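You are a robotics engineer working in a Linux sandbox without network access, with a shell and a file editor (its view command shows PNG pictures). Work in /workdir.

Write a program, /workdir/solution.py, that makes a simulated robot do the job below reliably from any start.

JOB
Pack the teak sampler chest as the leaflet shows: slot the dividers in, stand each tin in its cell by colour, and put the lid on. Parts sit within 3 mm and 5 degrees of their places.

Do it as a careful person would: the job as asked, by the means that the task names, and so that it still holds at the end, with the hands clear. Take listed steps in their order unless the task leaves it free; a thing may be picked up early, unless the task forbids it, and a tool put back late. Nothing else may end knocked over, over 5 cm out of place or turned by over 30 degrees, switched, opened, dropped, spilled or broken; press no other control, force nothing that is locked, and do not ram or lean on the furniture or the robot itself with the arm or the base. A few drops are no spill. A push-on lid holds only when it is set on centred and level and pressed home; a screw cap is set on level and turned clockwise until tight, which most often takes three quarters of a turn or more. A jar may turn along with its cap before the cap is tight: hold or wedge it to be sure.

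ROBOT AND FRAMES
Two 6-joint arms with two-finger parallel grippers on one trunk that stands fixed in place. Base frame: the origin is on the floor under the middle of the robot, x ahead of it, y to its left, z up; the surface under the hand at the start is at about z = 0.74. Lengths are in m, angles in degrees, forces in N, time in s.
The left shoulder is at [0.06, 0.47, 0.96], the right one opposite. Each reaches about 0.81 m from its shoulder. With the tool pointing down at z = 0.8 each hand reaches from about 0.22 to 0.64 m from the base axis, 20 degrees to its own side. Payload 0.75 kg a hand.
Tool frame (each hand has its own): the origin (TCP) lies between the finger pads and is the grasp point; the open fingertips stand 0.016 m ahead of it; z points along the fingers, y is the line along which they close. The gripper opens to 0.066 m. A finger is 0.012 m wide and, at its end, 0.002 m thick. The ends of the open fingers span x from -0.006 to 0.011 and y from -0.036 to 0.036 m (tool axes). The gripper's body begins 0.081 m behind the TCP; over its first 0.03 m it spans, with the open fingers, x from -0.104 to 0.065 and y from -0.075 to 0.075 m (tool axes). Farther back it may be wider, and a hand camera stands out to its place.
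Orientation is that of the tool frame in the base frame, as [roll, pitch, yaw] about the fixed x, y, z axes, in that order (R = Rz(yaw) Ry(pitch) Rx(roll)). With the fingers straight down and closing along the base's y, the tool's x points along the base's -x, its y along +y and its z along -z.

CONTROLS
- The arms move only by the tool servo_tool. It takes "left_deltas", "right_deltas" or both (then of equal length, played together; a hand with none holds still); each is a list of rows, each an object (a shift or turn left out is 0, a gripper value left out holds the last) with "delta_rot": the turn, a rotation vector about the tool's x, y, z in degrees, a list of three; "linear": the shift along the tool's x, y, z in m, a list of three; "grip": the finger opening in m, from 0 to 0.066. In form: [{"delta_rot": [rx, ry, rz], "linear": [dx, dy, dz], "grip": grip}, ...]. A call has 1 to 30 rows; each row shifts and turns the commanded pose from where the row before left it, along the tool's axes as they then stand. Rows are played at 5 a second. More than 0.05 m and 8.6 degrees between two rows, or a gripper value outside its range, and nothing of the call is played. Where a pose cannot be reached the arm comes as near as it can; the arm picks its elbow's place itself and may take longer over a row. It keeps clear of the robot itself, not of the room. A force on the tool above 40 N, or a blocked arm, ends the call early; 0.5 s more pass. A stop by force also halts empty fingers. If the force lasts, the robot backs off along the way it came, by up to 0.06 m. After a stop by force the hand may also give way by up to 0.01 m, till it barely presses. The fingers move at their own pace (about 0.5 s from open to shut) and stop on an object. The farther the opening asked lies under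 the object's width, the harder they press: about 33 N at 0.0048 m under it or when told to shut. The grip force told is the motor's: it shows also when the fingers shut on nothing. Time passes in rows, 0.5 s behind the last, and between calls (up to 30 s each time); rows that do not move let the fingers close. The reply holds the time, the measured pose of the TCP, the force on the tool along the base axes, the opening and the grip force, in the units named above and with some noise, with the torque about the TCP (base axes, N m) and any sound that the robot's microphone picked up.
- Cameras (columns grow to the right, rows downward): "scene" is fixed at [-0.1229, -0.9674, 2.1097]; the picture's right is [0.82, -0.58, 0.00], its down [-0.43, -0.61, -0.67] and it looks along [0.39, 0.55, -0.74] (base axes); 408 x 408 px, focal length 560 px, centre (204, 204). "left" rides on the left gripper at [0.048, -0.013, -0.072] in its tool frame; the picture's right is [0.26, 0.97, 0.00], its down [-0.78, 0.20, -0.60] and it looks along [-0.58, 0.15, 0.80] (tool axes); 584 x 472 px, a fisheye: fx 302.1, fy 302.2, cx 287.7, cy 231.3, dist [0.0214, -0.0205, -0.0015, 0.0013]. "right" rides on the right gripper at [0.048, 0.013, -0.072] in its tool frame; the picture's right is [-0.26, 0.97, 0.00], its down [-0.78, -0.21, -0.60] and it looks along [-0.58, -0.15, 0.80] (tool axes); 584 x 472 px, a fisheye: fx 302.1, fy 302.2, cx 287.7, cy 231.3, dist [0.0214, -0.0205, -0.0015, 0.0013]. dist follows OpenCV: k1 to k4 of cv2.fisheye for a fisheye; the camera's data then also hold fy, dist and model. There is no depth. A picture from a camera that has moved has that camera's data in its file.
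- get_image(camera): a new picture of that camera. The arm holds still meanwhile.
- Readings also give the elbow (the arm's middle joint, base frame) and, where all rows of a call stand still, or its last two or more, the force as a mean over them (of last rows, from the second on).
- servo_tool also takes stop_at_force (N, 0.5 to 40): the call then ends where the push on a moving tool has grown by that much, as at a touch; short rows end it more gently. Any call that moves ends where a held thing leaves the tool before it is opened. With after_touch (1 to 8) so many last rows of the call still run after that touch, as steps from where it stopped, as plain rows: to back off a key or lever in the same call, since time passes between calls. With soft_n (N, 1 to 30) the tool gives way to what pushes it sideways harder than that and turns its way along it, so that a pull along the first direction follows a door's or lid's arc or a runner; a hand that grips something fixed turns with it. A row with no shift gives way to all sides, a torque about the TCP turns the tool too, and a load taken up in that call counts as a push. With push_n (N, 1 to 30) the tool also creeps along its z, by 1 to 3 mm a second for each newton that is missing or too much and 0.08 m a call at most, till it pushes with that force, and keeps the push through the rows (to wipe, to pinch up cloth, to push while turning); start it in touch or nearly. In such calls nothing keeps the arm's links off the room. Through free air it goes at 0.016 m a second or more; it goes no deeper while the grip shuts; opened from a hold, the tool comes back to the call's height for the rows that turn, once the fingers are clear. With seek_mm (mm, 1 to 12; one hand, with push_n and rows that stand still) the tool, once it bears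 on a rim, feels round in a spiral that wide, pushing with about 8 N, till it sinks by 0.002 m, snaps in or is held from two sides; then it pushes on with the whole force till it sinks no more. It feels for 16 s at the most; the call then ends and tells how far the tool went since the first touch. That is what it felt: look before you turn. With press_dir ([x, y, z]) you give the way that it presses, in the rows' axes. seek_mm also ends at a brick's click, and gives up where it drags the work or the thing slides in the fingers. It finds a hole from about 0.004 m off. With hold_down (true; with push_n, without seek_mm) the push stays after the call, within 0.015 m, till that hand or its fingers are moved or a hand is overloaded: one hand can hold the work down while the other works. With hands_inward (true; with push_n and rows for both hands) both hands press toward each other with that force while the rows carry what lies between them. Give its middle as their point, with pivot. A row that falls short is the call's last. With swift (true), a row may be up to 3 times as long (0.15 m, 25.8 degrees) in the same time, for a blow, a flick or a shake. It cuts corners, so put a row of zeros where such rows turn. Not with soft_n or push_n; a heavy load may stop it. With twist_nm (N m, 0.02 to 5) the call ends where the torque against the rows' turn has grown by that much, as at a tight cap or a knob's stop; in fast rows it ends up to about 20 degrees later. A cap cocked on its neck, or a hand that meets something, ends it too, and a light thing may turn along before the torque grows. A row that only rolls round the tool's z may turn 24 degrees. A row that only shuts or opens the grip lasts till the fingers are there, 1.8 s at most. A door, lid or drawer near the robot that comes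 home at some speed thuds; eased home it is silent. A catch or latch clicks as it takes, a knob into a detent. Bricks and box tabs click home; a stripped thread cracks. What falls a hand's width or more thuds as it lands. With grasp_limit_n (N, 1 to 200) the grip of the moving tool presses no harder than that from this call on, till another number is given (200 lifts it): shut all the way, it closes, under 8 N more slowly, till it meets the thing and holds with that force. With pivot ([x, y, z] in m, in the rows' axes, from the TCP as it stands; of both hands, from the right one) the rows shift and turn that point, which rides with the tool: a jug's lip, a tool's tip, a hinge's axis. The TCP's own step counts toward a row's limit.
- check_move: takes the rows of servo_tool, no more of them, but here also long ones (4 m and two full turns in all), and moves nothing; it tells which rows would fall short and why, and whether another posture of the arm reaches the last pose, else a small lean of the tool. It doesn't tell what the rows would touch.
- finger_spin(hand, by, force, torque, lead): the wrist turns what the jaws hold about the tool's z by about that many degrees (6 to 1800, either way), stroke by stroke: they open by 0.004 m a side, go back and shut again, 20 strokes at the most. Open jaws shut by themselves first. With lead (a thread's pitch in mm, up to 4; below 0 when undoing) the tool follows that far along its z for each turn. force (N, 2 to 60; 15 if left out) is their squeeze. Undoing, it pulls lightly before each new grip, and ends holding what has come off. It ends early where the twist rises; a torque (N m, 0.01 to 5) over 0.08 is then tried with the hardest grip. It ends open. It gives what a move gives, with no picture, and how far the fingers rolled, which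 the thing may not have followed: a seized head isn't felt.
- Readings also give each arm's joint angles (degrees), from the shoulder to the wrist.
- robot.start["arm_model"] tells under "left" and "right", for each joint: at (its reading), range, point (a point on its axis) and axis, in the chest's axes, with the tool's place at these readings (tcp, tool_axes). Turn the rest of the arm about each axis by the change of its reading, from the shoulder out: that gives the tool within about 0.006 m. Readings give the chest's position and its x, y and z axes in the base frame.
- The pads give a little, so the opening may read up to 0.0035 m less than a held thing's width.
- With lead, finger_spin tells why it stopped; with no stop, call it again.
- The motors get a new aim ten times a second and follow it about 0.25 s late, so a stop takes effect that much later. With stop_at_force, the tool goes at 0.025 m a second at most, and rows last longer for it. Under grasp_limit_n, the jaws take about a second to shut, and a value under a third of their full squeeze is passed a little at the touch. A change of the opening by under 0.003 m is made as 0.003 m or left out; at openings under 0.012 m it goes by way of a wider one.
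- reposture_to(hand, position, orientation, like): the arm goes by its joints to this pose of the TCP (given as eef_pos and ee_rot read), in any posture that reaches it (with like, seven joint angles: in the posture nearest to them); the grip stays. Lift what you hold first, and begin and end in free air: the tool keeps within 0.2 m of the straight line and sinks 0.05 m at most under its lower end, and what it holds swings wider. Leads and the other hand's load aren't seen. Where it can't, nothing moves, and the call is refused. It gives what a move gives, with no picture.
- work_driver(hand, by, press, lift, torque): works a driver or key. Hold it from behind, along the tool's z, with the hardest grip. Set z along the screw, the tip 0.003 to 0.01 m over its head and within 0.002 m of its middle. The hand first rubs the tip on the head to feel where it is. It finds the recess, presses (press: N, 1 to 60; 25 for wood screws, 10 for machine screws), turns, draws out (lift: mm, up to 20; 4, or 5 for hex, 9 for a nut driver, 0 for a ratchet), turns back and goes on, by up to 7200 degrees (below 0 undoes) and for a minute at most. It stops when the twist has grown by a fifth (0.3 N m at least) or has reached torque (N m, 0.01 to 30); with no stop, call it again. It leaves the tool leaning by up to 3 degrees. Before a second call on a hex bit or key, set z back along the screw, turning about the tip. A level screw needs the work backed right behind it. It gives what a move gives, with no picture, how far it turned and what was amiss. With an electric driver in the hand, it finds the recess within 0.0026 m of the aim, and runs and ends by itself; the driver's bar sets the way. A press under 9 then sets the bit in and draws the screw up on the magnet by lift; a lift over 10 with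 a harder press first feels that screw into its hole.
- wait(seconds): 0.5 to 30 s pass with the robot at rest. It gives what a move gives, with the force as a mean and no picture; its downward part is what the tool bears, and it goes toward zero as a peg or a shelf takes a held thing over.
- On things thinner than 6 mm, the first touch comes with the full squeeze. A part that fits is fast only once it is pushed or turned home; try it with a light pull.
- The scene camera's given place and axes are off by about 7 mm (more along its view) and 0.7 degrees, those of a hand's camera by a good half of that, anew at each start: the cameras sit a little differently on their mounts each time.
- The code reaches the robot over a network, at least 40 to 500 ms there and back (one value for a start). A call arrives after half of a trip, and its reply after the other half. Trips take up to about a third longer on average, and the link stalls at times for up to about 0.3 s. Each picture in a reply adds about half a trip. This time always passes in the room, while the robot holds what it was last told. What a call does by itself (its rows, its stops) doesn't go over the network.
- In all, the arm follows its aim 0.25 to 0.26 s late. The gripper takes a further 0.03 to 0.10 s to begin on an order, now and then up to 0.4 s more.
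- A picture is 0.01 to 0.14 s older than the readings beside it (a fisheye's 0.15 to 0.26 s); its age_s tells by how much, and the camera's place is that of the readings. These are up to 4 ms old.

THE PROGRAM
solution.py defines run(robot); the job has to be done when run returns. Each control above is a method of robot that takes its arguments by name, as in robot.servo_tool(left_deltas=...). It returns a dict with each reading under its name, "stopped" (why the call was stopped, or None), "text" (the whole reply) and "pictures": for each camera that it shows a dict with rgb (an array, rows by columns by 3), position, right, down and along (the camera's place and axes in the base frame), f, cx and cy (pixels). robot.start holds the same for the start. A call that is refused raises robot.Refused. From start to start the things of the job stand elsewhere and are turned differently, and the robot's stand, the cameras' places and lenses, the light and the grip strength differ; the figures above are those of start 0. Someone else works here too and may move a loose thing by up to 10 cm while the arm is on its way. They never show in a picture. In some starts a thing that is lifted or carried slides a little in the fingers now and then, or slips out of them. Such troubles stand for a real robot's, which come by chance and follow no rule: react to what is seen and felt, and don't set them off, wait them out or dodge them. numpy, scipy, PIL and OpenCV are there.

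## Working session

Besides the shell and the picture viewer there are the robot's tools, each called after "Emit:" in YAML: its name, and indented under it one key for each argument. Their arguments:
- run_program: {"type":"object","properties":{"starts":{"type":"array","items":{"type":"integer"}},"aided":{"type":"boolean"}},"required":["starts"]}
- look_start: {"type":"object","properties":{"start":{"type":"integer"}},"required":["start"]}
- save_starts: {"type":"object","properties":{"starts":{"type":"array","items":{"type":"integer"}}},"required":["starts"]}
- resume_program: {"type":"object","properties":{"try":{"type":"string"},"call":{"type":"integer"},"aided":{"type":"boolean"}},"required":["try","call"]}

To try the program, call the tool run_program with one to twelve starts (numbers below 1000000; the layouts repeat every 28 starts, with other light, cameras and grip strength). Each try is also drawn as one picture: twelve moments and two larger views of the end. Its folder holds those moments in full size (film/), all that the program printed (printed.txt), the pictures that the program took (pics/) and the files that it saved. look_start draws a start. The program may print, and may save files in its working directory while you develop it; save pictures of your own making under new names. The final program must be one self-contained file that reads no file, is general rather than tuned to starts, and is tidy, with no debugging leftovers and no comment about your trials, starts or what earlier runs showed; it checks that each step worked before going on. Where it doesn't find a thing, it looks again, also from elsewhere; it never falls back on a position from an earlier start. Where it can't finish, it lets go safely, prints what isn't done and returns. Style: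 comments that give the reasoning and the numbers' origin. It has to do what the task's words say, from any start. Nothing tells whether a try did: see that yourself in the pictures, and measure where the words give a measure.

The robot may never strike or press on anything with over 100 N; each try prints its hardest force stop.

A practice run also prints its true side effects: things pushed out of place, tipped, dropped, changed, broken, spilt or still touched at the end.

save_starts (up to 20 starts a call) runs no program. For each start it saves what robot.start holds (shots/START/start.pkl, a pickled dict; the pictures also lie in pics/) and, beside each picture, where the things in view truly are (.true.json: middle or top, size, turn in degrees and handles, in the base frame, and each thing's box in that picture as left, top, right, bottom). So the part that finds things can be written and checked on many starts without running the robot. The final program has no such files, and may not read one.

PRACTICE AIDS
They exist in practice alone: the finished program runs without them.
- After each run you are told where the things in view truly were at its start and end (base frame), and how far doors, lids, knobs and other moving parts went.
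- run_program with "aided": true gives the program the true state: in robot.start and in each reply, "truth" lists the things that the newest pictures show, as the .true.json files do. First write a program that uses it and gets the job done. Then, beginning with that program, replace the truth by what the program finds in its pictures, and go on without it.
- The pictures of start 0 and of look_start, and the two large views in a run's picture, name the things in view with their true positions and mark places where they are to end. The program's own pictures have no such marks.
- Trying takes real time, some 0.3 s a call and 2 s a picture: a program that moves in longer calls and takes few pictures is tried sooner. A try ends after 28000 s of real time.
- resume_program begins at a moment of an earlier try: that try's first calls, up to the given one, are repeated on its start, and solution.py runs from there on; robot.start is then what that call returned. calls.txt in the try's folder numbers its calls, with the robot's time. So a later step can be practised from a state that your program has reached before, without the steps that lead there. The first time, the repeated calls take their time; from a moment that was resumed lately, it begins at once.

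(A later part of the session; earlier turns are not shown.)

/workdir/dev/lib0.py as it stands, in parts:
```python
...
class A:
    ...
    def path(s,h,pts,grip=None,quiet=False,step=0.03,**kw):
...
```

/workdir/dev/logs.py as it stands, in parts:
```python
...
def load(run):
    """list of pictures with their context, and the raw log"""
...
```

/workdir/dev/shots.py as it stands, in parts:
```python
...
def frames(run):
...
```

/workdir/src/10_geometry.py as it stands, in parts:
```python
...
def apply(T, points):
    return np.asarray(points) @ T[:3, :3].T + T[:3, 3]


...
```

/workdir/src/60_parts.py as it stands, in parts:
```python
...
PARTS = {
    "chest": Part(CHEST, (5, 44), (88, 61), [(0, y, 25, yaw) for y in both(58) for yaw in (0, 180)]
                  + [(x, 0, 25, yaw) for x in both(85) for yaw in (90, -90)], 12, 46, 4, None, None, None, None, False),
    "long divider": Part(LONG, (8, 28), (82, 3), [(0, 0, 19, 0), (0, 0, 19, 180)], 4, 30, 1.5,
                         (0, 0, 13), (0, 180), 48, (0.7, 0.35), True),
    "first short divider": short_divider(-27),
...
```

Emit:
run_program:
  starts: [0,2,5,9]
  aided: true

```text
start 0: the program ran to its end; ended at 309 s after 224 calls; force stops 0; side effects: none; picture: runs/012_start0/film.png
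truly, at the start (base frame, m): teak chest middle [0.548, -0.022, 0.764], turned 7.0 degrees; long divider middle [0.587, 0.192, 0.76], turned 1.0 degrees; short divider middle [0.586, 0.232, 0.76], turned 1.0 degrees; short divider middle [0.588, 0.152, 0.76], turned 1.0 degrees; ginger tin middle [0.592, -0.311, 0.773], turned -50.0 degrees; smoked tin middle [0.52, -0.397, 0.773], turned -84.0 degrees; rosella tin middle [0.584, -0.233, 0.773], turned -67.0 degrees; oolong tin middle [0.512, -0.319, 0.773], turned -101.0 degrees; jasmine tin middle [0.6, -0.388, 0.773], turned -33.0 degrees; pandan tin middle [0.504, -0.242, 0.773], turned -118.0 degrees; teak lid middle [0.584, 0.333, 0.775], turned 1.0 degrees; tin tray middle [0.552, -0.315, 0.746], turned -84.0 degrees; woodwork tray middle [0.586, 0.267, 0.747], turned -89.0 degrees
truly, at the end (base frame, m): teak chest middle [0.315, -0.004, 0.764], turned 91.0 degrees; long divider middle [0.315, -0.004, 0.768], turned -89.0 degrees; short divider middle [0.315, -0.031, 0.768], turned 1.0 degrees; short divider middle [0.314, 0.023, 0.768], turned 1.0 degrees; ginger tin middle [0.289, -0.059, 0.781], turned -16.0 degrees; smoked tin middle [0.521, -0.397, 0.773], turned -84.0 degrees; rosella tin middle [0.584, -0.233, 0.773], turned -67.0 degrees; oolong tin middle [0.512, -0.319, 0.773], turned -101.0 degrees; jasmine tin middle [0.6, -0.388, 0.773], turned -33.0 degrees; pandan tin middle [0.504, -0.242, 0.773], turned -118.0 degrees; teak lid middle [0.584, 0.334, 0.775], turned 1.0 degrees; tin tray middle [0.552, -0.315, 0.746], turned -84.0 degrees; green t-shirt middle [0.517, 0.553, 0.777], its own corners (two of the hem, then the upper outer ends) [[0.507, 0.469, 0.742], [0.489, 0.56, 0.742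], [0.618, 0.569, 0.741], [0.442, 0.495, 0.741]], the middle of its top edge [0.586, 0.641, 0.747], 17% lying open; woodwork tray middle [0.585, 0.269, 0.747], turned -89.0 degrees
the black tin is nowhere to be seen

start 2: the program ran to its end; ended at 554 s after 418 calls; force stops 0; side effects: none; picture: runs/012_start2/film.png
truly, at the start (base frame, m): teak chest middle [0.57, 0.0, 0.764], turned 125.0 degrees; long divider middle [0.552, 0.255, 0.76], turned 1.0 degrees; short divider middle [0.551, 0.295, 0.76], turned 1.0 degrees; short divider middle [0.552, 0.215, 0.76], turned 1.0 degrees; ginger tin middle [0.578, -0.267, 0.773], turned -63.0 degrees; smoked tin middle [0.489, -0.335, 0.773], turned -97.0 degrees; rosella tin middle [0.587, -0.19, 0.773], turned -80.0 degrees; oolong tin middle [0.498, -0.258, 0.773], turned -114.0 degrees; jasmine tin middle [0.569, -0.345, 0.773], turned -46.0 degrees; pandan tin middle [0.507, -0.18, 0.773], turned -131.0 degrees; teak lid middle [0.549, 0.396, 0.775], turned 1.0 degrees; tin tray middle [0.538, -0.263, 0.746], turned -97.0 degrees; woodwork tray middle [0.55, 0.33, 0.747], turned -89.0 degrees
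truly, at the end (base frame, m): teak chest middle [0.307, -0.018, 0.764], turned 90.0 degrees; teak lid middle [0.308, -0.019, 0.811], turned -90.0 degrees; woodwork tray middle [0.549, 0.332, 0.747], turned -89.0 degrees; tin tray middle [0.538, -0.263, 0.746], turned -97.0 degrees; green t-shirt middle [0.517, 0.603, 0.777], its own corners (two of the hem, then the upper outer ends) [[0.507, 0.519, 0.742], [0.489, 0.61, 0.742], [0.618, 0.619, 0.741], [0.442, 0.545, 0.741]], the middle of its top edge [0.586, 0.691, 0.747], 17% lying open

start 5: the program ran to its end; ended at 625 s after 447 calls; force stops 0; side effects: none; picture: runs/012_start5/film.png
truly, at the start (base frame, m): teak chest middle [0.495, 0.098, 0.764], turned 9.0 degrees; long divider middle [0.545, 0.289, 0.76], turned 11.0 degrees; short divider middle [0.537, 0.328, 0.76], turned 11.0 degrees; short divider middle [0.552, 0.249, 0.76], turned 11.0 degrees; ginger tin middle [0.585, -0.161, 0.773], turned -55.0 degrees; smoked tin middle [0.507, -0.241, 0.773], turned -89.0 degrees; rosella tin middle [0.583, -0.083, 0.773], turned -72.0 degrees; oolong tin middle [0.505, -0.163, 0.773], turned -106.0 degrees; jasmine tin middle [0.587, -0.239, 0.773], turned -38.0 degrees; pandan tin middle [0.503, -0.085, 0.773], turned -123.0 degrees; teak lid middle [0.517, 0.427, 0.775], turned 11.0 degrees; woodwork tray middle [0.53, 0.362, 0.747], turned -79.0 degrees
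truly, at the end (base frame, m): teak chest middle [0.301, -0.006, 0.764], turned -89.0 degrees; teak lid middle [0.301, -0.006, 0.811], turned -89.0 degrees; woodwork tray middle [0.53, 0.363, 0.747], turned -79.0 degrees; tin tray middle [0.545, -0.162, 0.746], turned -89.0 degrees; green t-shirt middle [0.517, 0.653, 0.777], its own corners (two of the hem, then the upper outer ends) [[0.507, 0.569, 0.742], [0.489, 0.66, 0.742], [0.618, 0.669, 0.741], [0.442, 0.595, 0.741]], the middle of its top edge [0.586, 0.741, 0.747], 17% lying open

start 9: the program ran to its end; ended at 520 s after 407 calls; force stops 0; side effects: none; picture: runs/012_start9/film.png
truly, at the start (base frame, m): teak chest middle [0.524, -0.016, 0.764], turned 22.0 degrees; long divider middle [0.57, 0.207, 0.76], turned 6.0 degrees; short divider middle [0.565, 0.247, 0.76], turned 6.0 degrees; short divider middle [0.574, 0.167, 0.76], turned 6.0 degrees; ginger tin middle [0.582, -0.269, 0.773], turned -46.0 degrees; smoked tin middle [0.517, -0.36, 0.773], turned -80.0 degrees; rosella tin middle [0.569, -0.193, 0.773], turned -63.0 degrees; oolong tin middle [0.504, -0.283, 0.773], turned -97.0 degrees; jasmine tin middle [0.596, -0.346, 0.773], turned -29.0 degrees; pandan tin middle [0.49, -0.206, 0.773], turned -114.0 degrees; teak lid middle [0.555, 0.347, 0.775], turned 6.0 degrees; tin tray middle [0.543, -0.276, 0.746], turned -80.0 degrees; woodwork tray middle [0.562, 0.281, 0.747], turned -84.0 degrees
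truly, at the end (base frame, m): teak chest middle [0.303, -0.017, 0.764], turned 89.0 degrees; teak lid middle [0.303, -0.018, 0.811], turned -91.0 degrees; tin tray middle [0.543, -0.276, 0.746], turned -80.0 degrees; woodwork tray middle [0.561, 0.283, 0.747], turned -84.0 degrees; green t-shirt middle [0.517, 0.552, 0.777], its own corners (two of the hem, then the upper outer ends) [[0.507, 0.469, 0.742], [0.489, 0.559, 0.742], [0.618, 0.569, 0.741], [0.442, 0.495, 0.741]], the middle of its top edge [0.586, 0.64, 0.747], 17% lying open
```

```bash
cd /workdir; cat > dev/judge.py <<'EOF'
# judge.py RUNGLOB : true offsets of the parts from their seats when last seen (aided runs only)
import sys,glob,pickle,numpy as np
SEAT={'ginger tin':(-54,27),'smoked tin':(0,27),'rosella tin':(54,27),'oolong tin':(-54,-27),'jasmine tin':(0,-27),'pandan tin':(54,-27),'long divider':(0,0),'teak lid':(0,0)}
for d in sorted(glob.glob(f'/workdir/runs/{sys.argv[1]}')):
    out={};calls=pics=0
    for n,kw,r in pickle.load(open(d+'/log.pkl','rb')):
        if n=='note': continue
        calls+=1;pics+=n=='get_image'
        T=r.get('truth',[]);c=[t for t in T if t['name']=='teak chest']
        if not c: continue
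        c=c[0];a=np.radians(c['yaw']);R=np.array([[np.cos(a),np.sin(a)],[-np.sin(a),np.cos(a)]])
        for t in T:
            p=R@(np.array(t['centre'][:2])-c['centre'][:2])*1000;nm=t['name']
            if nm=='short divider':
                if abs(p).max()<60: out['short'+'-+'[int(p[0]>0)]]=(p-[27*np.sign(p[0]),0],t['centre'][2])
            elif nm in SEAT: out[nm[:4]]=(p-SEAT[nm],t['centre'][2])
    print(d.split('/')[-1],calls,pics,' '.join(f"{k}({v[0][0]:.0f},{v[0][1]:.0f},{v[1]*1000:.0f})" for k,v in out.items()))
EOF
python3 dev/judge.py '012_*'; python3 dev/story.py '012_start2' hw | cut -c1-150
```

```text
012_start0 225 93 long(0,0,768) ging(-1,-0,781) smok(-397,-226,773) rose(-288,-292,773) oolo(-264,-164,773) jasm(-389,-251,773) pand(-295,-158,773) teak(333,-275,775) short-(0,0,768) short+(0,1,768)
012_start2 419 176 long(0,0,768) ging(1,-1,781) smok(-0,-0,781) rose(-0,-1,781) oolo(1,2,781) jasm(-1,1,781) pand(-1,-0,781) teak(-1,-1,811) short-(0,-0,768) short+(-0,0,768)
012_start5 448 191 long(0,0,768) ging(-1,1,781) smok(-1,2,781) rose(0,-1,781) oolo(-0,-1,781) jasm(-0,1,781) pand(-0,0,781) teak(0,0,811) short-(0,0,768) short+(1,1,768)
012_start9 408 168 long(0,0,768) ging(-0,0,781) smok(-3,2,781) rose(-0,1,781) oolo(-2,3,781) jasm(1,-1,781) pand(-3,3,781) teak(-1,-0,811) short-(-0,1,768) short+(-1,0,768)
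== 012_start2
6 search chest
8     spotted chest [0.573 0.014 0.74 ] 1.54
8     spotted long divider [0.549 0.269 0.744] 1.58
8     spotted first short divider [0.552 0.229 0.744] 1.71
8     spotted second short divider [0.55  0.311 0.743] 1.65
8 pick chest left
15   gripped 11.6 miss 1.6 0.2
28 front -0.13 0.48 -1.0
28 pick long divider left
42   gripped 2.9 miss 1.9 0.5
43 STOPPED ["left joints allow a turn about the tool's z of: [200.0, -150.0]", 'stopped in row 5 (left hand): the held thing left the tool; the comman
44 SETBACK the long divider slipped out of the fingers
44 search long divider
47     spotted lid [0.546 0.405 0.744] 1.41
47     spotted long divider [0.545 0.264 0.744] 1.34
47 pick long divider left
58   gripped 2.9 miss 1.4 0.1
60 carry long divider
67   hover 3.3 entry [-1.53  0.62] [-0.35  0.03  0.13] miss [1.54 0.8 ]
69   hover 3.6 entry [-0.47  0.84] [-0.29 -0.09  0.11] miss [0.48 1.  ]
71   hover 2.8 entry [-0.44  1.17] [ 0.01 -0.11  0.08] miss [0.44 1.28]
73   hover 4.9 entry [0.16 0.12] [0.05 0.2  0.14] miss [0.16 0.32]
76   dipped to 35.0: 29.0 [-1.1  0.  28.6  0.1 -0.3 -0.1]
79   pushed 1.5 [ 0.3  0.7  0.8  0.2 -0.4 -0.3]
86   final [] [ 0.4  0.2 -0.1 -0.  -0.1 -0.1]
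86 pick first short divider left
95   gripped 2.9 miss 0.9 0.2
97 carry first short divider
105   hover 4.4 entry [ 0.08 -1.01] [-0.04 -0.19 -0.03] miss [0.09 1.04]
107   hover 4.0 entry [-0.08 -1.19] [-0.2   0.01 -0.06] miss [0.08 1.24]
109   hover 4.3 entry [-0.81  0.94] [0.16 0.21 0.17] miss [0.82 1.1 ]
111   hover 5.1 entry [ 0.42 -0.18] [-0.07 -0.03  0.17] miss [0.42 0.35]
114   dipped to 35.0: 34.0 [ 0.9 -0.7 33.6 -0.1 -0.5  0.3]
118   hover 3.6 entry [ 0.71 -0.71] [ 0.21 -0.09  0.08] miss [0.72 0.78]
120   hover 4.0 entry [ 0.18 -0.77] [ 0.19 -0.04 -0.02] miss [0.18 0.79]
122   hover 3.4 entry [ 0.21 -0.75] [-0.38  0.18 -0.15] miss [0.22 0.9 ]
124   hover 8.0 entry [-0.32 -0.5 ] [ 0.17  0.04 -0.06] miss [0.32 0.56]
126   hover 6.2 entry [ 0.37 -0.51] [-0.2   0.15  0.09] miss [0.37 0.6 ]
128   hover 3.8 entry [-0.75  0.69] [-0.03  0.1   0.08] miss [0.76 0.77]
130   hover 8.1 entry [-0.5 -0.2] [ 0.09  0.16 -0.09] miss [0.51 0.28]
133   dipped to 35.0: 30.0 [-0.6  0.4 29.7 -0.   0.3 -0.1]
136   pushed -0.7 [ 0.2 -0.4 -0.9  0.1 -0.2 -0.4]
143   final [] [ 0.2 -0.2  0.2 -0.   0.   0. ]
143 pick second short divider left
152   gripped 2.9 miss 0.9 0.3
154 carry second short divider
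161   hover 4.8 entry [0.2 0.6] [-0.32  0.22 -0.16] miss [0.21 0.75]
163   hover 2.9 entry [0.03 1.48] [ 0.08  0.07 -0.1 ] miss [0.03 1.58]
165   hover 3.0 entry [-0.08  1.08] [ 0.09  0.05 -0.11] miss [0.08 1.19]
167   hover 3.1 entry [-0.03 -0.66] [-0.04 -0.   -0.09] miss [0.03 0.74]
169   hover 6.5 entry [ 0.52 -0.58] [ 0.04 -0.17 -0.12] miss [0.53 0.7 ]
171   hover 7.3 entry [0.95 0.07] [-0.09  0.13  0.22] miss [0.96 0.29]
173   hover 4.7 entry [0.49 1.21] [-0.05 -0.03  0.26] miss [0.5  1.46]
175   hover 3.5 entry [-0.36  1.52] [ 0.25  0.06 -0.1 ] miss [0.36 1.61]
177   hover 3.5 entry [-0.33 -0.28] [-0.13 -0.11  0.23] miss [0.34 0.5 ]
180   dipped to 35.0: 30.7 [-0.9  0.2 30.   0.4  0.8  0.2]
183   pushed -1.0 [-0.3 -0.1 -1.2  0.3  0.3 -0.1]
190   final [] [-0.5 -0.7  0.2 -0.4  0.   0.1]
190 search yellow tin
194     spotted yellow tin [ 0.579 -0.259  0.743] 1.73
194     spotted black tin [ 0.491 -0.328  0.744] 1.20
194     spotted red tin [ 0.589 -0.181  0.743] 1.57
194     spotted blue tin [ 0.5   -0.251  0.744] 1.40
194     spotted white tin [ 0.571 -0.337  0.744] 1.32
194     spotted green tin [ 0.508 -0.173  0.743] 1.47
194 pick yellow tin right
206   gripped 43.2 miss 1.3 0.3
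208 carry yellow tin
213   hover 5.7 entry [1.17 1.07] [-0.22 -0.07  0.39] miss [1.17 1.07]
215   dipped to 35.0: 29.2 [-0.4 -0.9 29.  -0.3  0.2  0.3]
218   hover 4.8 entry [ 0.39 -0.51] [-0.01 -0.05  0.48] miss [0.39 0.51]
220   dipped to 0.0: -0.9 [ 1.  -0.5 -1.   0.1  0.3  0.8]
224   final [] [ 1.3 -0.3 -0.7  0.3  0.3 -0. ]
224 pick black tin right
231   gripped 43.7 miss 2.2 0.9
233 carry black tin
238   hover 5.0 entry [-1.27 -1.28] [-0.13  0.11 -0.07] miss [1.27 1.28]
240   dipped to 35.0: 27.8 [-2.8 -1.8 27.4 -0.4  0.6  0.2]
243   hover 4.4 entry [-0.39  0.56] [0.   0.25 0.35] miss [0.39 0.56]
245   dipped to 0.0: -1.0 [-0.2  0.5 -1.3  0.5  0.2  0.4]
249   final [] [-0.4 -0.1 -0.8 -0.1 -0.  -0.2]
249 pick red tin right
253     see white tin (0.21, 49)
255     see white tin (0.21, 50)
262   gripped 43.4 miss 2.2 0.3
264 carry red tin
270   hover 6.1 entry [-0.08 -1.95] [-0.11 -0.17 -0.08] miss [0.08 1.95]
272   hover 6.4 entry [ 0.89 -0.5 ] [ 0.05 -0.1  -0.01] miss [0.89 0.5 ]
274   dipped to 35.0: 29.6 [ 0.8 -0.7 29.4  0.2  0.3  0.3]
277   hover 3.4 entry [-0.12 -1.8 ] [-0.32  0.34  0.09] miss [0.12 1.8 ]
279   hover 2.7 entry [ 0.34 -1.37] [-0.14  0.14 -0.02] miss [0.34 1.37]
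281   hover 3.5 entry [-0.11 -1.11] [-0.2   0.17  0.11] miss [0.11 1.11]
283   hover 4.1 entry [0.61 0.9 ] [ 0.17 -0.18  0.02] miss [0.61 0.9 ]
285   dipped to 0.0: -1.0 [ 0.6  0.1 -1.2  0.1 -0.3  0.1]
289   final [] [ 0.1 -0.5 -0.7  0.1  0.3  0. ]
289 pick blue tin right
298   gripped 43.4 miss 2.2 0.9
300 carry blue tin
305   hover 3.6 entry [-1.13 -0.33] [ 0.04 -0.12  0.31] miss [1.13 0.33]
307   dipped to 35.0: 29.7 [-2.7 -1.6 29.4 -0.3  0.4  0.1]
310   hover 4.3 entry [0.41 0.69] [ 0.05 -0.06 -0.7 ] miss [0.41 0.69]
312   dipped to 0.0: -1.1 [-1.4  1.2 -1.3  0.3  0.3 -0.8]
316   final [] [-1.6  1.2 -0.8  0.2  0.2 -0. ]
316 pick white tin right
323   gripped 43.4 miss 1.2 0.1
325 carry white tin
330   hover 7.3 entry [ 1.3  -1.15] [-0.13  0.02  0.2 ] miss [1.3  1.15]
332   dipped to 35.0: 27.5 [-1.3 -2.  27.2 -0.4  0.5  0.8]
335   hover 4.7 entry [ 0.52 -1.08] [ 0.03  0.01 -0.12] miss [0.52 1.08]
337   hover 0.5 entry [-0.05 -0.17] [ 0.28 -0.41 -0.2 ] miss [0.05 0.17]
339   dipped to 0.0: -0.9 [-1.3 -0.6 -1.   0.3 -0.1 -0.1]
343   final [] [-1.6 -0.7 -0.4  0.2  0.  -0. ]
343 pick green tin right
350   gripped 43.6 miss 2.0 0.4
352 carry green tin
357   hover 5.4 entry [-0.4  -0.64] [-0.25  0.22  0.22] miss [0.4  0.64]
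359   dipped to 35.0: 24.4 [-1.5 -2.3 23.8 -0.8  0.6  0.5]
362   hover 2.6 entry [ 0.63 -0.33] [ 0.04 -0.01  0.33] miss [0.63 0.33]
364   dipped to 0.0: -1.4 [-0.3 -0.7 -1.6 -0.1  0.3  1.2]
368   final [] [-0.3 -1.5 -0.9 -0.2 -0.1 -0. ]
368 pick lid left
377   gripped 21.2 miss 1.4 0.3
378 STOPPED ["left joints allow a turn about the tool's z of: [180.0, -160.0]", 'stopped in row 6 (left hand): the held thing left the tool; the comma
379 SETBACK the lid slipped out of the fingers
379 search lid
381     spotted lid [0.544 0.397 0.743] 1.43
381 pick lid left
388   gripped 21.2 miss 1.2 0.1
390 carry lid
397   hover -0.2 entry [1.54 0.3 ] [ 0.57 -0.1  -0.23] miss [1.79 0.66]
400   hover 2.1 entry [-1.93 -0.69] [ 0.09  0.36 -0.37] miss [2.35 1.28]
403   hover 3.7 entry [-1.24 -0.5 ] [ 0.07  0.07 -0.18] miss [1.44 0.78]
406   hover 5.7 entry [-0.42  0.06] [ 0.27  0.1  -0.09] miss [0.53 0.2 ]
409   dipped to 8.0: 5.1 [-0.8 -0.9  4.7  0.  -0.2 -0.3]
412   pushed 1.8 [-0.3 -1.   1.2 -0.1  0.3 -0.9]
415   final [] [-0.1 -0.9  0.6  0.7  0.2 -0.9]
```

```bash
cd /workdir; python3 dev/story.py '012_start[059]' w | cut -c1-330 | grep -v "spotted\|carry\|dipped to 35"; python3 - <<'EOF'
import pickle
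log=pickle.load(open('/workdir/runs/012_start2/log.pkl','rb'));c=-1
for n,kw,r in log:
    if n=='note': continue
    c+=1
    if c in (42,43,44,45,377,378,379): print(c,n,r.get('stopped'),r.get('left_eef_pos'),r.get('left_grip_width'),r.get('left_grasp_force'),[(t['name'],t['centre'],t['size'],t['yaw']) for t in r.get('truth',[]) if t['name'] in('long divider','teak lid')])
    if c==43: print(r['text'][:1500])
EOF
```

```text
== 012_start0
6 search chest
8 pick chest right
16   gripped 11.6 miss 3.4 0.8
28 front -0.15 0.53 -1.0
28 pick long divider left
46   gripped 2.8 miss 1.0 0.6
66     see long divider (0.3, 36)
66   pushed -0.1 [-0.1  0.  -0.4  0.   0.2 -0.4]
73   final [] [ 0.4 -0.4  0.5  0.1 -0.3 -0.2]
73 pick first short divider left
82   gripped 2.8 miss 0.5 0.1
105   pushed -0.6 [-0.6  0.2 -0.8  0.4  0.2 -0.2]
112   final [] [-0.6  0.3  0.3 -0.2 -0.1  0.1]
112 pick second short divider left
121   gripped 2.8 miss 1.1 0.3
139   pushed -1.0 [-0.3 -0.  -1.3  0.2  0.3 -0.1]
146   final [] [-0.3  0.2  0.5  0.2  0.   0.1]
146 search yellow tin
150 pick yellow tin right
153     see green tin (0.36, 28)
155     see green tin (0.34, 36)
162   gripped 43.5 miss 2.4 0.7
176   dipped to 0.0: -0.3 [-1.  -0.6 -0.5 -0.1  0.5 -0.2]
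180   final [] [-0.5 -0.3 -0.4  0.3  0.1  0. ]
180 search black tin
220     see white tin (0.14, 36)
== 012_start5
6 search chest
8 pick chest left
15   gripped 11.8 miss 0.8 0.2
28 front 0.11 0.22 1.0
28 pick long divider left
41   gripped 3.0 miss 1.5 0.4
107   pushed 0.1 [ 0.4  0.6 -0.3 -0.3  0.2 -0.2]
114   final [] [ 0.8  0.2  0.5  0.3 -0.6 -0.2]
114 pick first short divider left
123   gripped 3.0 miss 0.8 0.3
150   pushed -1.6 [-0.2 -0.2 -1.7 -0.1  0.1 -0.2]
157   final [] [ 0.  -0.1  0.2 -0.1  0.   0. ]
157 pick second short divider left
166   gripped 3.0 miss 1.1 0.5
181   pushed -0.8 [ 0.4 -0.6 -0.9  0.2 -0.1 -0.3]
188   final [] [ 0.4 -0.6  0.1 -0.4  0.1  0. ]
188 pick yellow tin right
200   gripped 43.3 miss 0.9 0.6
221   dipped to 0.0: -0.8 [ 0.6  0.9 -1.   0.2  0.2 -0.4]
225   final [] [ 0.5  0.5 -0.8 -0.3 -0.  -0. ]
225 search black tin
230 pick black tin right
233     see blue tin (0.38, 63)
235     see blue tin (0.38, 50)
238   gripped 43.3 miss 2.1 0.8
254   dipped to 0.0: -1.2 [ 2.6  1.5 -1.6  0.4 -0.5  0.1]
258   final [] [ 1.9  1.4 -1.2  0.1 -0.1 -0. ]
258 search red tin
261     see white tin (0.36, 27)
269 pick red tin right
272     see white tin (0.29, 23)
274     see red tin (0.0, 148)
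274 SETBACK the red tin or a neighbour has been moved
274 pick red tin right
289   gripped 43.3 miss 4.4 0.4
304   dipped to 0.0: -1.2 [-0.1  1.1 -1.5  0.8  0.  -0.3]
308   final [] [-0.7  0.1 -0.8 -0.2  0.1  0.1]
308 pick blue tin right
315   gripped 43.7 miss 1.1 0.3
333   dipped to 0.0: -1.0 [-0.2  0.2 -1.4 -0.4 -0.5 -0. ]
337   final [] [-0.9  0.1 -0.9 -0.2 -0.2  0. ]
337 pick white tin right
344   gripped 43.3 miss 1.4 0.5
362   dipped to 0.0: -0.5 [ 0.   0.  -0.7 -0.4 -0.   0.4]
366   final [] [ 0.1  0.1 -0.4  0.2  0.3 -0.1]
366 pick green tin right
375   gripped 43.7 miss 1.2 0.7
376 STOPPED ["right joints allow a turn about the tool's z of: [170.0, -170.0]", 'stopped in row 6 (right hand): the held thing left the tool; the commanded pose is now the measured one']
377 SETBACK the green tin slipped out of the fingers
377 search green tin
379 pick green tin right
386   gripped 43.7 miss 2.4 0.5
400   dipped to 0.0: -0.9 [ 0.5 -0.1 -1.2 -0.3 -0.4  0.1]
404   final [] [ 0.6 -0.1 -2.  -0.1 -0.2  0.1]
404 pick lid left
417   gripped 21.3 miss 1.0 0.2
438   dipped to 8.0: 1.4 [-1.2 -1.3  0.8 -0.1  0.3 -0.5]
441   pushed 1.1 [-0.7 -0.8  0.5 -0.1  0.3 -0.2]
444   final [] [-0.6 -0.6  0.5 -0.1  0.3 -0.2]
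== 012_start9
6 search chest
8 pick chest right
17     wider chest 0.47 0.75 [ 8.9  1.8  7.7  1.3 -1.6  0.2]
19 STOPPED ['right hand out of reach, approached as far as the arm can: row 3 (row 3: joint 2 at its end (1 is at the shoulder); short by 0.009 m and 1.0 degrees)', "right joints allow a turn about the tool's z of: [160.0, -190.0]"]
20 SETBACK the right arm was stopped
20 pick chest right
32   gripped 11.8 miss 3.0 0.6
44 front -0.15 0.53 -1.0
44 pick long divider left
57   gripped 2.9 miss 1.3 0.1
73     wider long divider 0.42 0.67 [ 0.9 -0.9 -1.9 -1.  -1.7 -0.2]
73   pushed -0.4 [ 0.5 -0.4 -2.1 -1.3 -1.2 -0.2]
80   final [] [ 0.  -0.3  1.   0.2 -0.3  0.1]
80 pick first short divider left
89   gripped 2.9 miss 0.9 0.3
106   pushed -0.6 [ 0.7 -0.1 -0.8  0.1  0.1 -0.3]
113   final [] [ 0.7  0.1  0.5 -0.5  0.1 -0.2]
113 pick second short divider left
126   gripped 2.9 miss 0.6 0.1
146   pushed -0.1 [ 0.6 -0.4 -0.3  0.  -0.1 -0. ]
153     wider long divider 0.48 0.72 [ 4.  -3.3 -7.8 -3.4  1.7  0.6]
153   final [] [ 0.6 -0.2  0.8  0.3  0.   0.1]
153 search yellow tin
157 pick yellow tin right
160     see blue tin (0.0, 13)
165   gripped 43.5 miss 1.8 0.2
181   dipped to 0.0: -0.8 [-1.5 -0.2 -1.   0.1  0.3  0.4]
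185   final [] [-1.  -0.1 -0.8  0.2  0.1  0.1]
185 pick black tin right
189     see blue tin (0.4, 84)
194   gripped 43.5 miss 1.4 0.4
210   dipped to 0.0: -1.4 [-0.5 -0.9 -1.5 -0.2  0.1 -0.1]
214   final [] [-2.4 -0.8 -2.5 -0.8  0.4  0.1]
214 pick red tin right
223   gripped 43.5 miss 0.6 0.5
241   dipped to 0.0: -1.1 [-0.6  0.  -1.3 -0.2 -0.3 -0.1]
245     wider long divider 0.40 0.58 [-1.6  3.2  5.9  1.6 -0.8 -0.4]
245   final [] [-1.4  1.1 -1.4  0.6  0.6  0. ]
245 pick blue tin right
252   gripped 43.2 miss 2.3 0.7
266   dipped to 0.0: -1.0 [-1.6  0.6 -1.6  0.4  1.1 -0.1]
270   final [] [-3.3  0.1 -1.2  0.5 -0.2 -0. ]
270 search white tin
289 pick white tin right
297   gripped 43.8 miss 1.4 0.5
312   dipped to 0.0: -0.9 [ 0.5  0.5 -1.1  0.1  0.3 -0.2]
316   final [] [ 0.6  0.9 -0.7  0.3  0.1  0. ]
316 pick green tin right
323   gripped 43.2 miss 1.8 0.6
324 STOPPED ["right joints allow a turn about the tool's z of: [170.0, -170.0]", 'stopped in row 6 (right hand): the held thing left the tool; the commanded pose is now the measured one']
325 SETBACK the green tin slipped out of the fingers
325 search green tin
327 pick green tin right
334   gripped 42.2 miss 2.0 0.6
346     wider green tin 0.33 0.64 [-3.6 -5.9  2.  -6.6  3.1 -2.7]
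356   dipped to 0.0: -0.7 [ 0.8 -1.2 -2.6 -1.7  3.  -0.2]
360   final [] [-0.4 -1.6 -4.  -0.6 -0.4  0. ]
360 pick lid left
379   gripped 21.1 miss 1.3 0.1
398   dipped to 8.0: 1.2 [-1.1 -0.9  0.8 -0.2  0.1 -0.1]
401   pushed 0.7 [-0.2 -0.7  0.4  0.2  0.1 -0.1]
404   final [] [ 0.1 -0.4  0.5  0.3 -0.  -0.1]
42 servo_tool None [0.5543, 0.2555, 0.7796] 0.0029 31.2 [('long divider', [0.551, 0.255, 0.76], [0.164, 0.004, 0.032], 1.0), ('teak lid', [0.549, 0.396, 0.775], [0.182, 0.128, 0.062], 1.0)]
43 servo_tool stopped in row 5 (left hand): the held thing left the tool; the commanded pose is now the measured one [0.5535, 0.2561, 0.8313] 0.0 24.1 [('long divider', [0.547, 0.256, 0.76], [0.164, 0.004, 0.032], 1.0), ('teak lid', [0.548, 0.397, 0.775], [0.182, 0.128, 0.062], 1.0)]
time: 67.0
left_eef_pos: [0.5535, 0.2561, 0.8313]
left_ee_rot: [-176.1, -0.4, -175.7]
left_contact_force: [5.2, -2.6, 0.1]
left_ft_torque: [0.08, 0.19, -0.02]
left_grip_width: 0.0
left_grasp_force: 24.1
left_joint angles: [22.1, 44.1, 0.0, 66.1, 4.0, 68.6, 25.0]
left_elbow: [0.2928, 0.3751, 1.134]
right_eef_pos: [0.4668, -0.1865, 0.8447]
right_ee_rot: [179.8, 12.0, -53.1]
right_contact_force: [3.5, 2.3, 1.1]
right_ft_torque: [-0.07, 0.17, 0.01]
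right_grip_width: 0.066
right_grasp_force: 0.0
right_joint angles: [30.1, 36.7, 0.0, 77.9, 12.9, 67.6, -102.0]
right_elbow: [0.2561, -0.356, 1.1649]
left joints allow a turn about the tool's z of: [200.0, -150.0]
chest position: [-0.0, -0.0001, 0.96]
chest axes: [[1.0, 0.0, 0.0], [0.0, 1.0, 0.0], [0.0, 0.0, 1.0]]
stopped in row 5 (left hand): the held thing left the tool; the commanded pose is now the measured one
44 reposture_to None [0.5534, 0.2561, 0.8311] 0.0 24.2 [('long divider', [0.547, 0.256, 0.76], [0.164, 0.004, 0.032], 1.0), ('teak lid', [0.548, 0.397, 0.775], [0.182, 0.128, 0.062], 1.0)]
45 servo_tool None [0.5509, 0.257, 0.8542] 0.0 24.8 [('long divider', [0.547, 0.256, 0.76], [0.164, 0.004, 0.032], 1.0), ('teak lid', [0.548, 0.397, 0.775], [0.182, 0.128, 0.062], 1.0)]
377 servo_tool None [0.5525, 0.3983, 0.8029] 0.0212 31.0 [('long divider', [0.307, -0.018, 0.768], [0.164, 0.004, 0.032], -90.0), ('teak lid', [0.548, 0.397, 0.775], [0.182, 0.128, 0.062], 1.0)]
378 servo_tool stopped in row 6 (left hand): the held thing left the tool; the commanded pose is now the measured one [0.5524, 0.3985, 0.8837] 0.0 22.9 [('long divider', [0.307, -0.018, 0.768], [0.164, 0.004, 0.032], -90.0), ('teak lid', [0.547, 0.388, 0.775], [0.182, 0.128, 0.062], 2.0)]
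379 reposture_to None [0.5524, 0.3985, 0.8838] 0.0 23.2 [('long divider', [0.307, -0.018, 0.768], [0.164, 0.004, 0.032], -90.0), ('teak lid', [0.547, 0.388, 0.775], [0.182, 0.128, 0.062], 2.0)]
```

```bash
cd /workdir; python3 dev/shots.py 012_start9 "[17,153,210,214,270,360]" 3 1; cat > dev/errs.py <<'EOF'
# errs.py RUN from to : estimate less truth after each picture
import sys;sys.path.insert(0,'/workdir/dev')
from shots import *
NAME={'chest':'teak chest','lid':'teak lid','long divider':'long divider','yellow tin':'ginger tin','black tin':'smoked tin','red tin':'rosella tin','blue tin':'oolong tin','white tin':'jasmine tin','green tin':'pandan tin'}
F=frames(sys.argv[1])
for c,f in F.items():
    if int(sys.argv[2])<=c<=int(sys.argv[3]) and 'state' in f:
        s=f['state'];h=f['h'];out=[]
        for e in f['see']:
            n=e['thing'];t=f['truth'].get(NAME.get(n))
            if t and e['sighting'] and n in s['where']:
                out.append(f"{n[:5]} {e['sighting']['share']:.2f} {((apply(s['where'][n],PARTS[n].shape.middle*[0,0,1]+[0,0,-.00155*(n=='chest')])-t['centre'])*1000).round(0)}")
        print(c,h[0],'off',np.degrees(s['value'][h,'offset']).round(1),'play',np.degrees(s['value'][h,'play']).round(1),'cam',(s['value'][h,'camera'][:3,3]*1000).round(1),*out[:3])
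EOF
python3 dev/errs.py 012_start9 8 30;python3 dev/errs.py 012_start9 155 215
```

```text
8 l off [-0.  -0.3 -0.1 -2.1  0.8 -0.1] play [-0. -0. -0. -0.  0. -0.] cam [ 42.9 -14.9 -64.2]
11 r off [ 1.7 -0.6 -0.5 -3.  -4.1  0.1] play [ 0.  -0.  -0.  -0.  -0.1  0. ] cam [ 40.3  12.1 -69.7] chest 0.84 [5. 4. 0.]
13 r off [ 1.4 -0.4 -0.5 -2.5 -4.3 -0.7] play [-0.1  0.1  0.   0.1 -0.1 -0. ] cam [ 40.3  12.1 -69.7] chest 0.42 [4. 5. 0.]
15 r off [ 1.2 -0.2 -0.6 -2.3 -4.6 -1.2] play [-0.   0.3  0.1  0.1 -0.  -0. ] cam [ 40.3  12.1 -69.7] chest 0.45 [7. 6. 0.]
17 r off [ 1.3 -0.2 -0.6 -2.5 -4.4 -0.7] play [-0.   0.3  0.2 -0.   0.2 -0. ] cam [ 40.3  12.1 -69.7] chest 0.75 [12.  9.  4.]
23 r off [ 1.4 -0.1 -0.5 -2.4 -4.1 -0.3] play [-0.   0.1  0.1  0.1  0.3  0. ] cam [ 40.3  12.1 -69.6] chest 0.86 [ 9. 13.  5.]
25 r off [ 1.4 -0.1 -0.6 -2.4 -4.1 -0.3] play [-0.  -0.   0.   0.3  0.2  0. ] cam [ 40.3  12.2 -69.6] chest 0.87 [ 9. 12.  5.]
27 r off [ 1.4 -0.  -0.8 -2.6 -3.8  0.1] play [ 0.   0.1  0.1 -0.1  0.1 -0. ] cam [ 40.3  12.1 -69.6] chest 0.80 [10. 10.  5.]
29 r off [ 1.5  0.  -0.8 -2.6 -3.7  0.2] play [ 0.   0.1  0.  -0.2  0.2 -0. ] cam [ 40.4  12.1 -69.6] chest 0.77 [10. 10.  5.]
155 l off [ 1.4 -0.1 -0.4 -1.7  0.9  0.6] play [ 0.   0.  -0.  -0.1 -0.1 -0. ] cam [ 43.  -14.6 -64.3] chest 0.55 [5. 3. 0.]
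157 r off [ 2.1 -0.2  0.  -3.6 -3.4  2.5] play [-0.   0.   0.  -0.1  0.3 -0. ] cam [ 40.3  11.9 -69.8] chest 0.67 [5. 4. 0.]
160 r off [ 2.  -0.2  0.2 -3.6 -3.4  2.5] play [-0.   0.   0.  -0.2  0.4 -0. ] cam [ 40.2  11.9 -69.8] yello 0.80 [ 9.  5. -0.] black 0.69 [ 8.  4. -1.] red t 0.73 [ 7.  6. -0.]
162 r off [ 2.1 -0.2  0.2 -3.6 -3.3  2.5] play [-0.   0.1  0.1 -0.2  0.3  0. ] cam [ 40.2  12.  -69.8] yello 0.75 [ 9.  5. -0.] black 0.61 [ 8.  4. -0.] red t 0.69 [ 7.  6. -0.]
164 r off [ 2.1 -0.2  0.2 -3.6 -3.3  2.5] play [-0.   0.1  0.1 -0.2  0.2  0. ] cam [ 40.2  12.  -69.8] yello 0.69 [ 9.  5. -0.]
167 r off [ 2.1 -0.2  0.2 -3.6 -3.3  2.5] play [-0.   0.   0.  -0.1  0.   0. ] cam [ 40.2  12.  -69.8] yello 0.83 [9. 6. 0.]
169 r off [ 2.  -0.2  0.2 -3.6 -3.4  2.5] play [ 0.   0.1  0.1  0.   0.  -0. ] cam [ 40.2  12.  -69.8] chest 0.81 [5. 3. 0.] yello 0.81 [5. 1. 0.]
172 r off [ 2.1 -0.2  0.2 -3.6 -3.3  2.5] play [ 0.   0.1  0.1 -0.1  0.   0. ] cam [ 40.2  12.  -69.7] chest 0.89 [5. 2. 0.] yello 0.79 [5. 2. 0.]
174 r off [ 2.1 -0.2  0.2 -3.6 -3.3  2.5] play [ 0.   0.1  0.1 -0.1  0.1  0. ] cam [ 40.2  12.  -69.7] chest 0.81 [5. 2. 0.] yello 0.77 [6. 2. 0.]
177 r off [ 2.1 -0.2  0.2 -3.6 -3.3  2.5] play [ 0.   0.1  0.1 -0.2 -0.   0.1] cam [ 40.2  12.  -69.7] chest 0.87 [5. 2. 0.] yello 0.77 [5. 2. 0.]
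179 r off [ 2.1 -0.2  0.2 -3.6 -3.3  2.5] play [ 0.   0.1  0.1 -0.2  0.   0.1] cam [ 40.2  12.  -69.7] chest 0.80 [5. 2. 0.] yello 0.69 [5. 1. 0.]
181 r off [ 2.1 -0.2  0.2 -3.6 -3.3  2.5] play [ 0.   0.1  0.1 -0.2  0.   0.1] cam [ 40.2  12.  -69.7] chest 0.81 [5. 2. 0.] yello 0.71 [5. 1. 0.]
185 r off [ 2.  -0.2  0.2 -3.6 -3.3  2.5] play [-0.   0.1  0.   0.1  0.1  0. ] cam [ 40.2  12.  -69.7] chest 0.74 [4. 2. 0.] long  0.59 [ 1. -1. -3.] yello 0.63 [5. 2. 0.]
187 r off [ 2.  -0.2  0.2 -3.6 -3.3  2.5] play [-0.  -0.  -0.  -0.2  0.2 -0. ] cam [ 40.2  12.  -69.7] black 0.73 [10.  5. -0.] blue  0.49 [ 8.  5. -2.] green 0.89 [ 8.  5. -1.]
189 r off [ 2.1 -0.2  0.2 -3.7 -3.3  2.5] play [-0.   0.   0.  -0.3 -0.  -0. ] cam [ 40.2  12.  -69.7] black 0.66 [10.  5. -0.] blue  0.40 [ 8.  5. -1.] green 0.85 [ 8.  5. -1.]
191 r off [ 2.1 -0.2  0.3 -3.6 -3.4  2.4] play [-0.   0.   0.  -0.2 -0.3 -0. ] cam [ 40.2  12.  -69.7] black 0.71 [10.  5. -0.]
193 r off [ 2.1 -0.2  0.3 -3.6 -3.4  2.4] play [-0.   0.   0.  -0.2 -0.3 -0. ] cam [ 40.2  12.  -69.7] black 0.67 [10.  5. -0.]
196 r off [ 2.  -0.2  0.3 -3.6 -3.4  2.4] play [-0.   0.   0.  -0.1 -0.  -0. ] cam [ 40.3  12.  -69.7] black 0.65 [10.  5. -1.]
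198 r off [ 2.  -0.2  0.3 -3.6 -3.4  2.4] play [ 0.   0.1  0.1 -0.   0.1  0. ] cam [ 40.3  12.  -69.7] chest 0.78 [5. 2. 0.] black 0.65 [ 7.  2. -1.]
201 r off [ 2.1 -0.2  0.3 -3.6 -3.4  2.4] play [ 0.   0.1  0.1 -0.   0.1  0. ] cam [ 40.3  12.  -69.7] chest 0.82 [5. 2. 0.] black 0.59 [ 6.  2. -1.]
203 r off [ 2.1 -0.2  0.3 -3.6 -3.4  2.4] play [ 0.   0.1  0.1 -0.1  0.1  0. ] cam [ 40.3  12.  -69.7] chest 0.85 [5. 2. 0.] black 0.58 [ 6.  3. -1.]
206 r off [ 2.1 -0.2  0.3 -3.6 -3.4  2.4] play [ 0.   0.1  0.1 -0.1  0.1  0. ] cam [ 40.3  12.  -69.7] chest 0.77 [5. 2. 0.] black 0.65 [ 6.  2. -1.]
208 r off [ 2.1 -0.2  0.3 -3.6 -3.4  2.4] play [ 0.   0.1  0.  -0.2  0.1  0. ] cam [ 40.3  12.  -69.7] chest 0.78 [5. 2. 0.] black 0.65 [ 7.  2. -1.]
210 r off [ 2.1 -0.2  0.3 -3.6 -3.4  2.4] play [ 0.   0.1  0.1 -0.1  0.   0. ] cam [ 40.3  12.  -69.7] chest 0.76 [5. 2. 0.] black 0.77 [ 6.  2. -1.]
214 r off [ 2.  -0.2  0.3 -3.6 -3.4  2.4] play [0.  0.  0.  0.1 0.2 0. ] cam [ 40.2  12.  -69.7] chest 0.77 [4. 2. 0.] long  0.57 [ 1. -2. -3.] yello 0.62 [5. 2. 0.]
```

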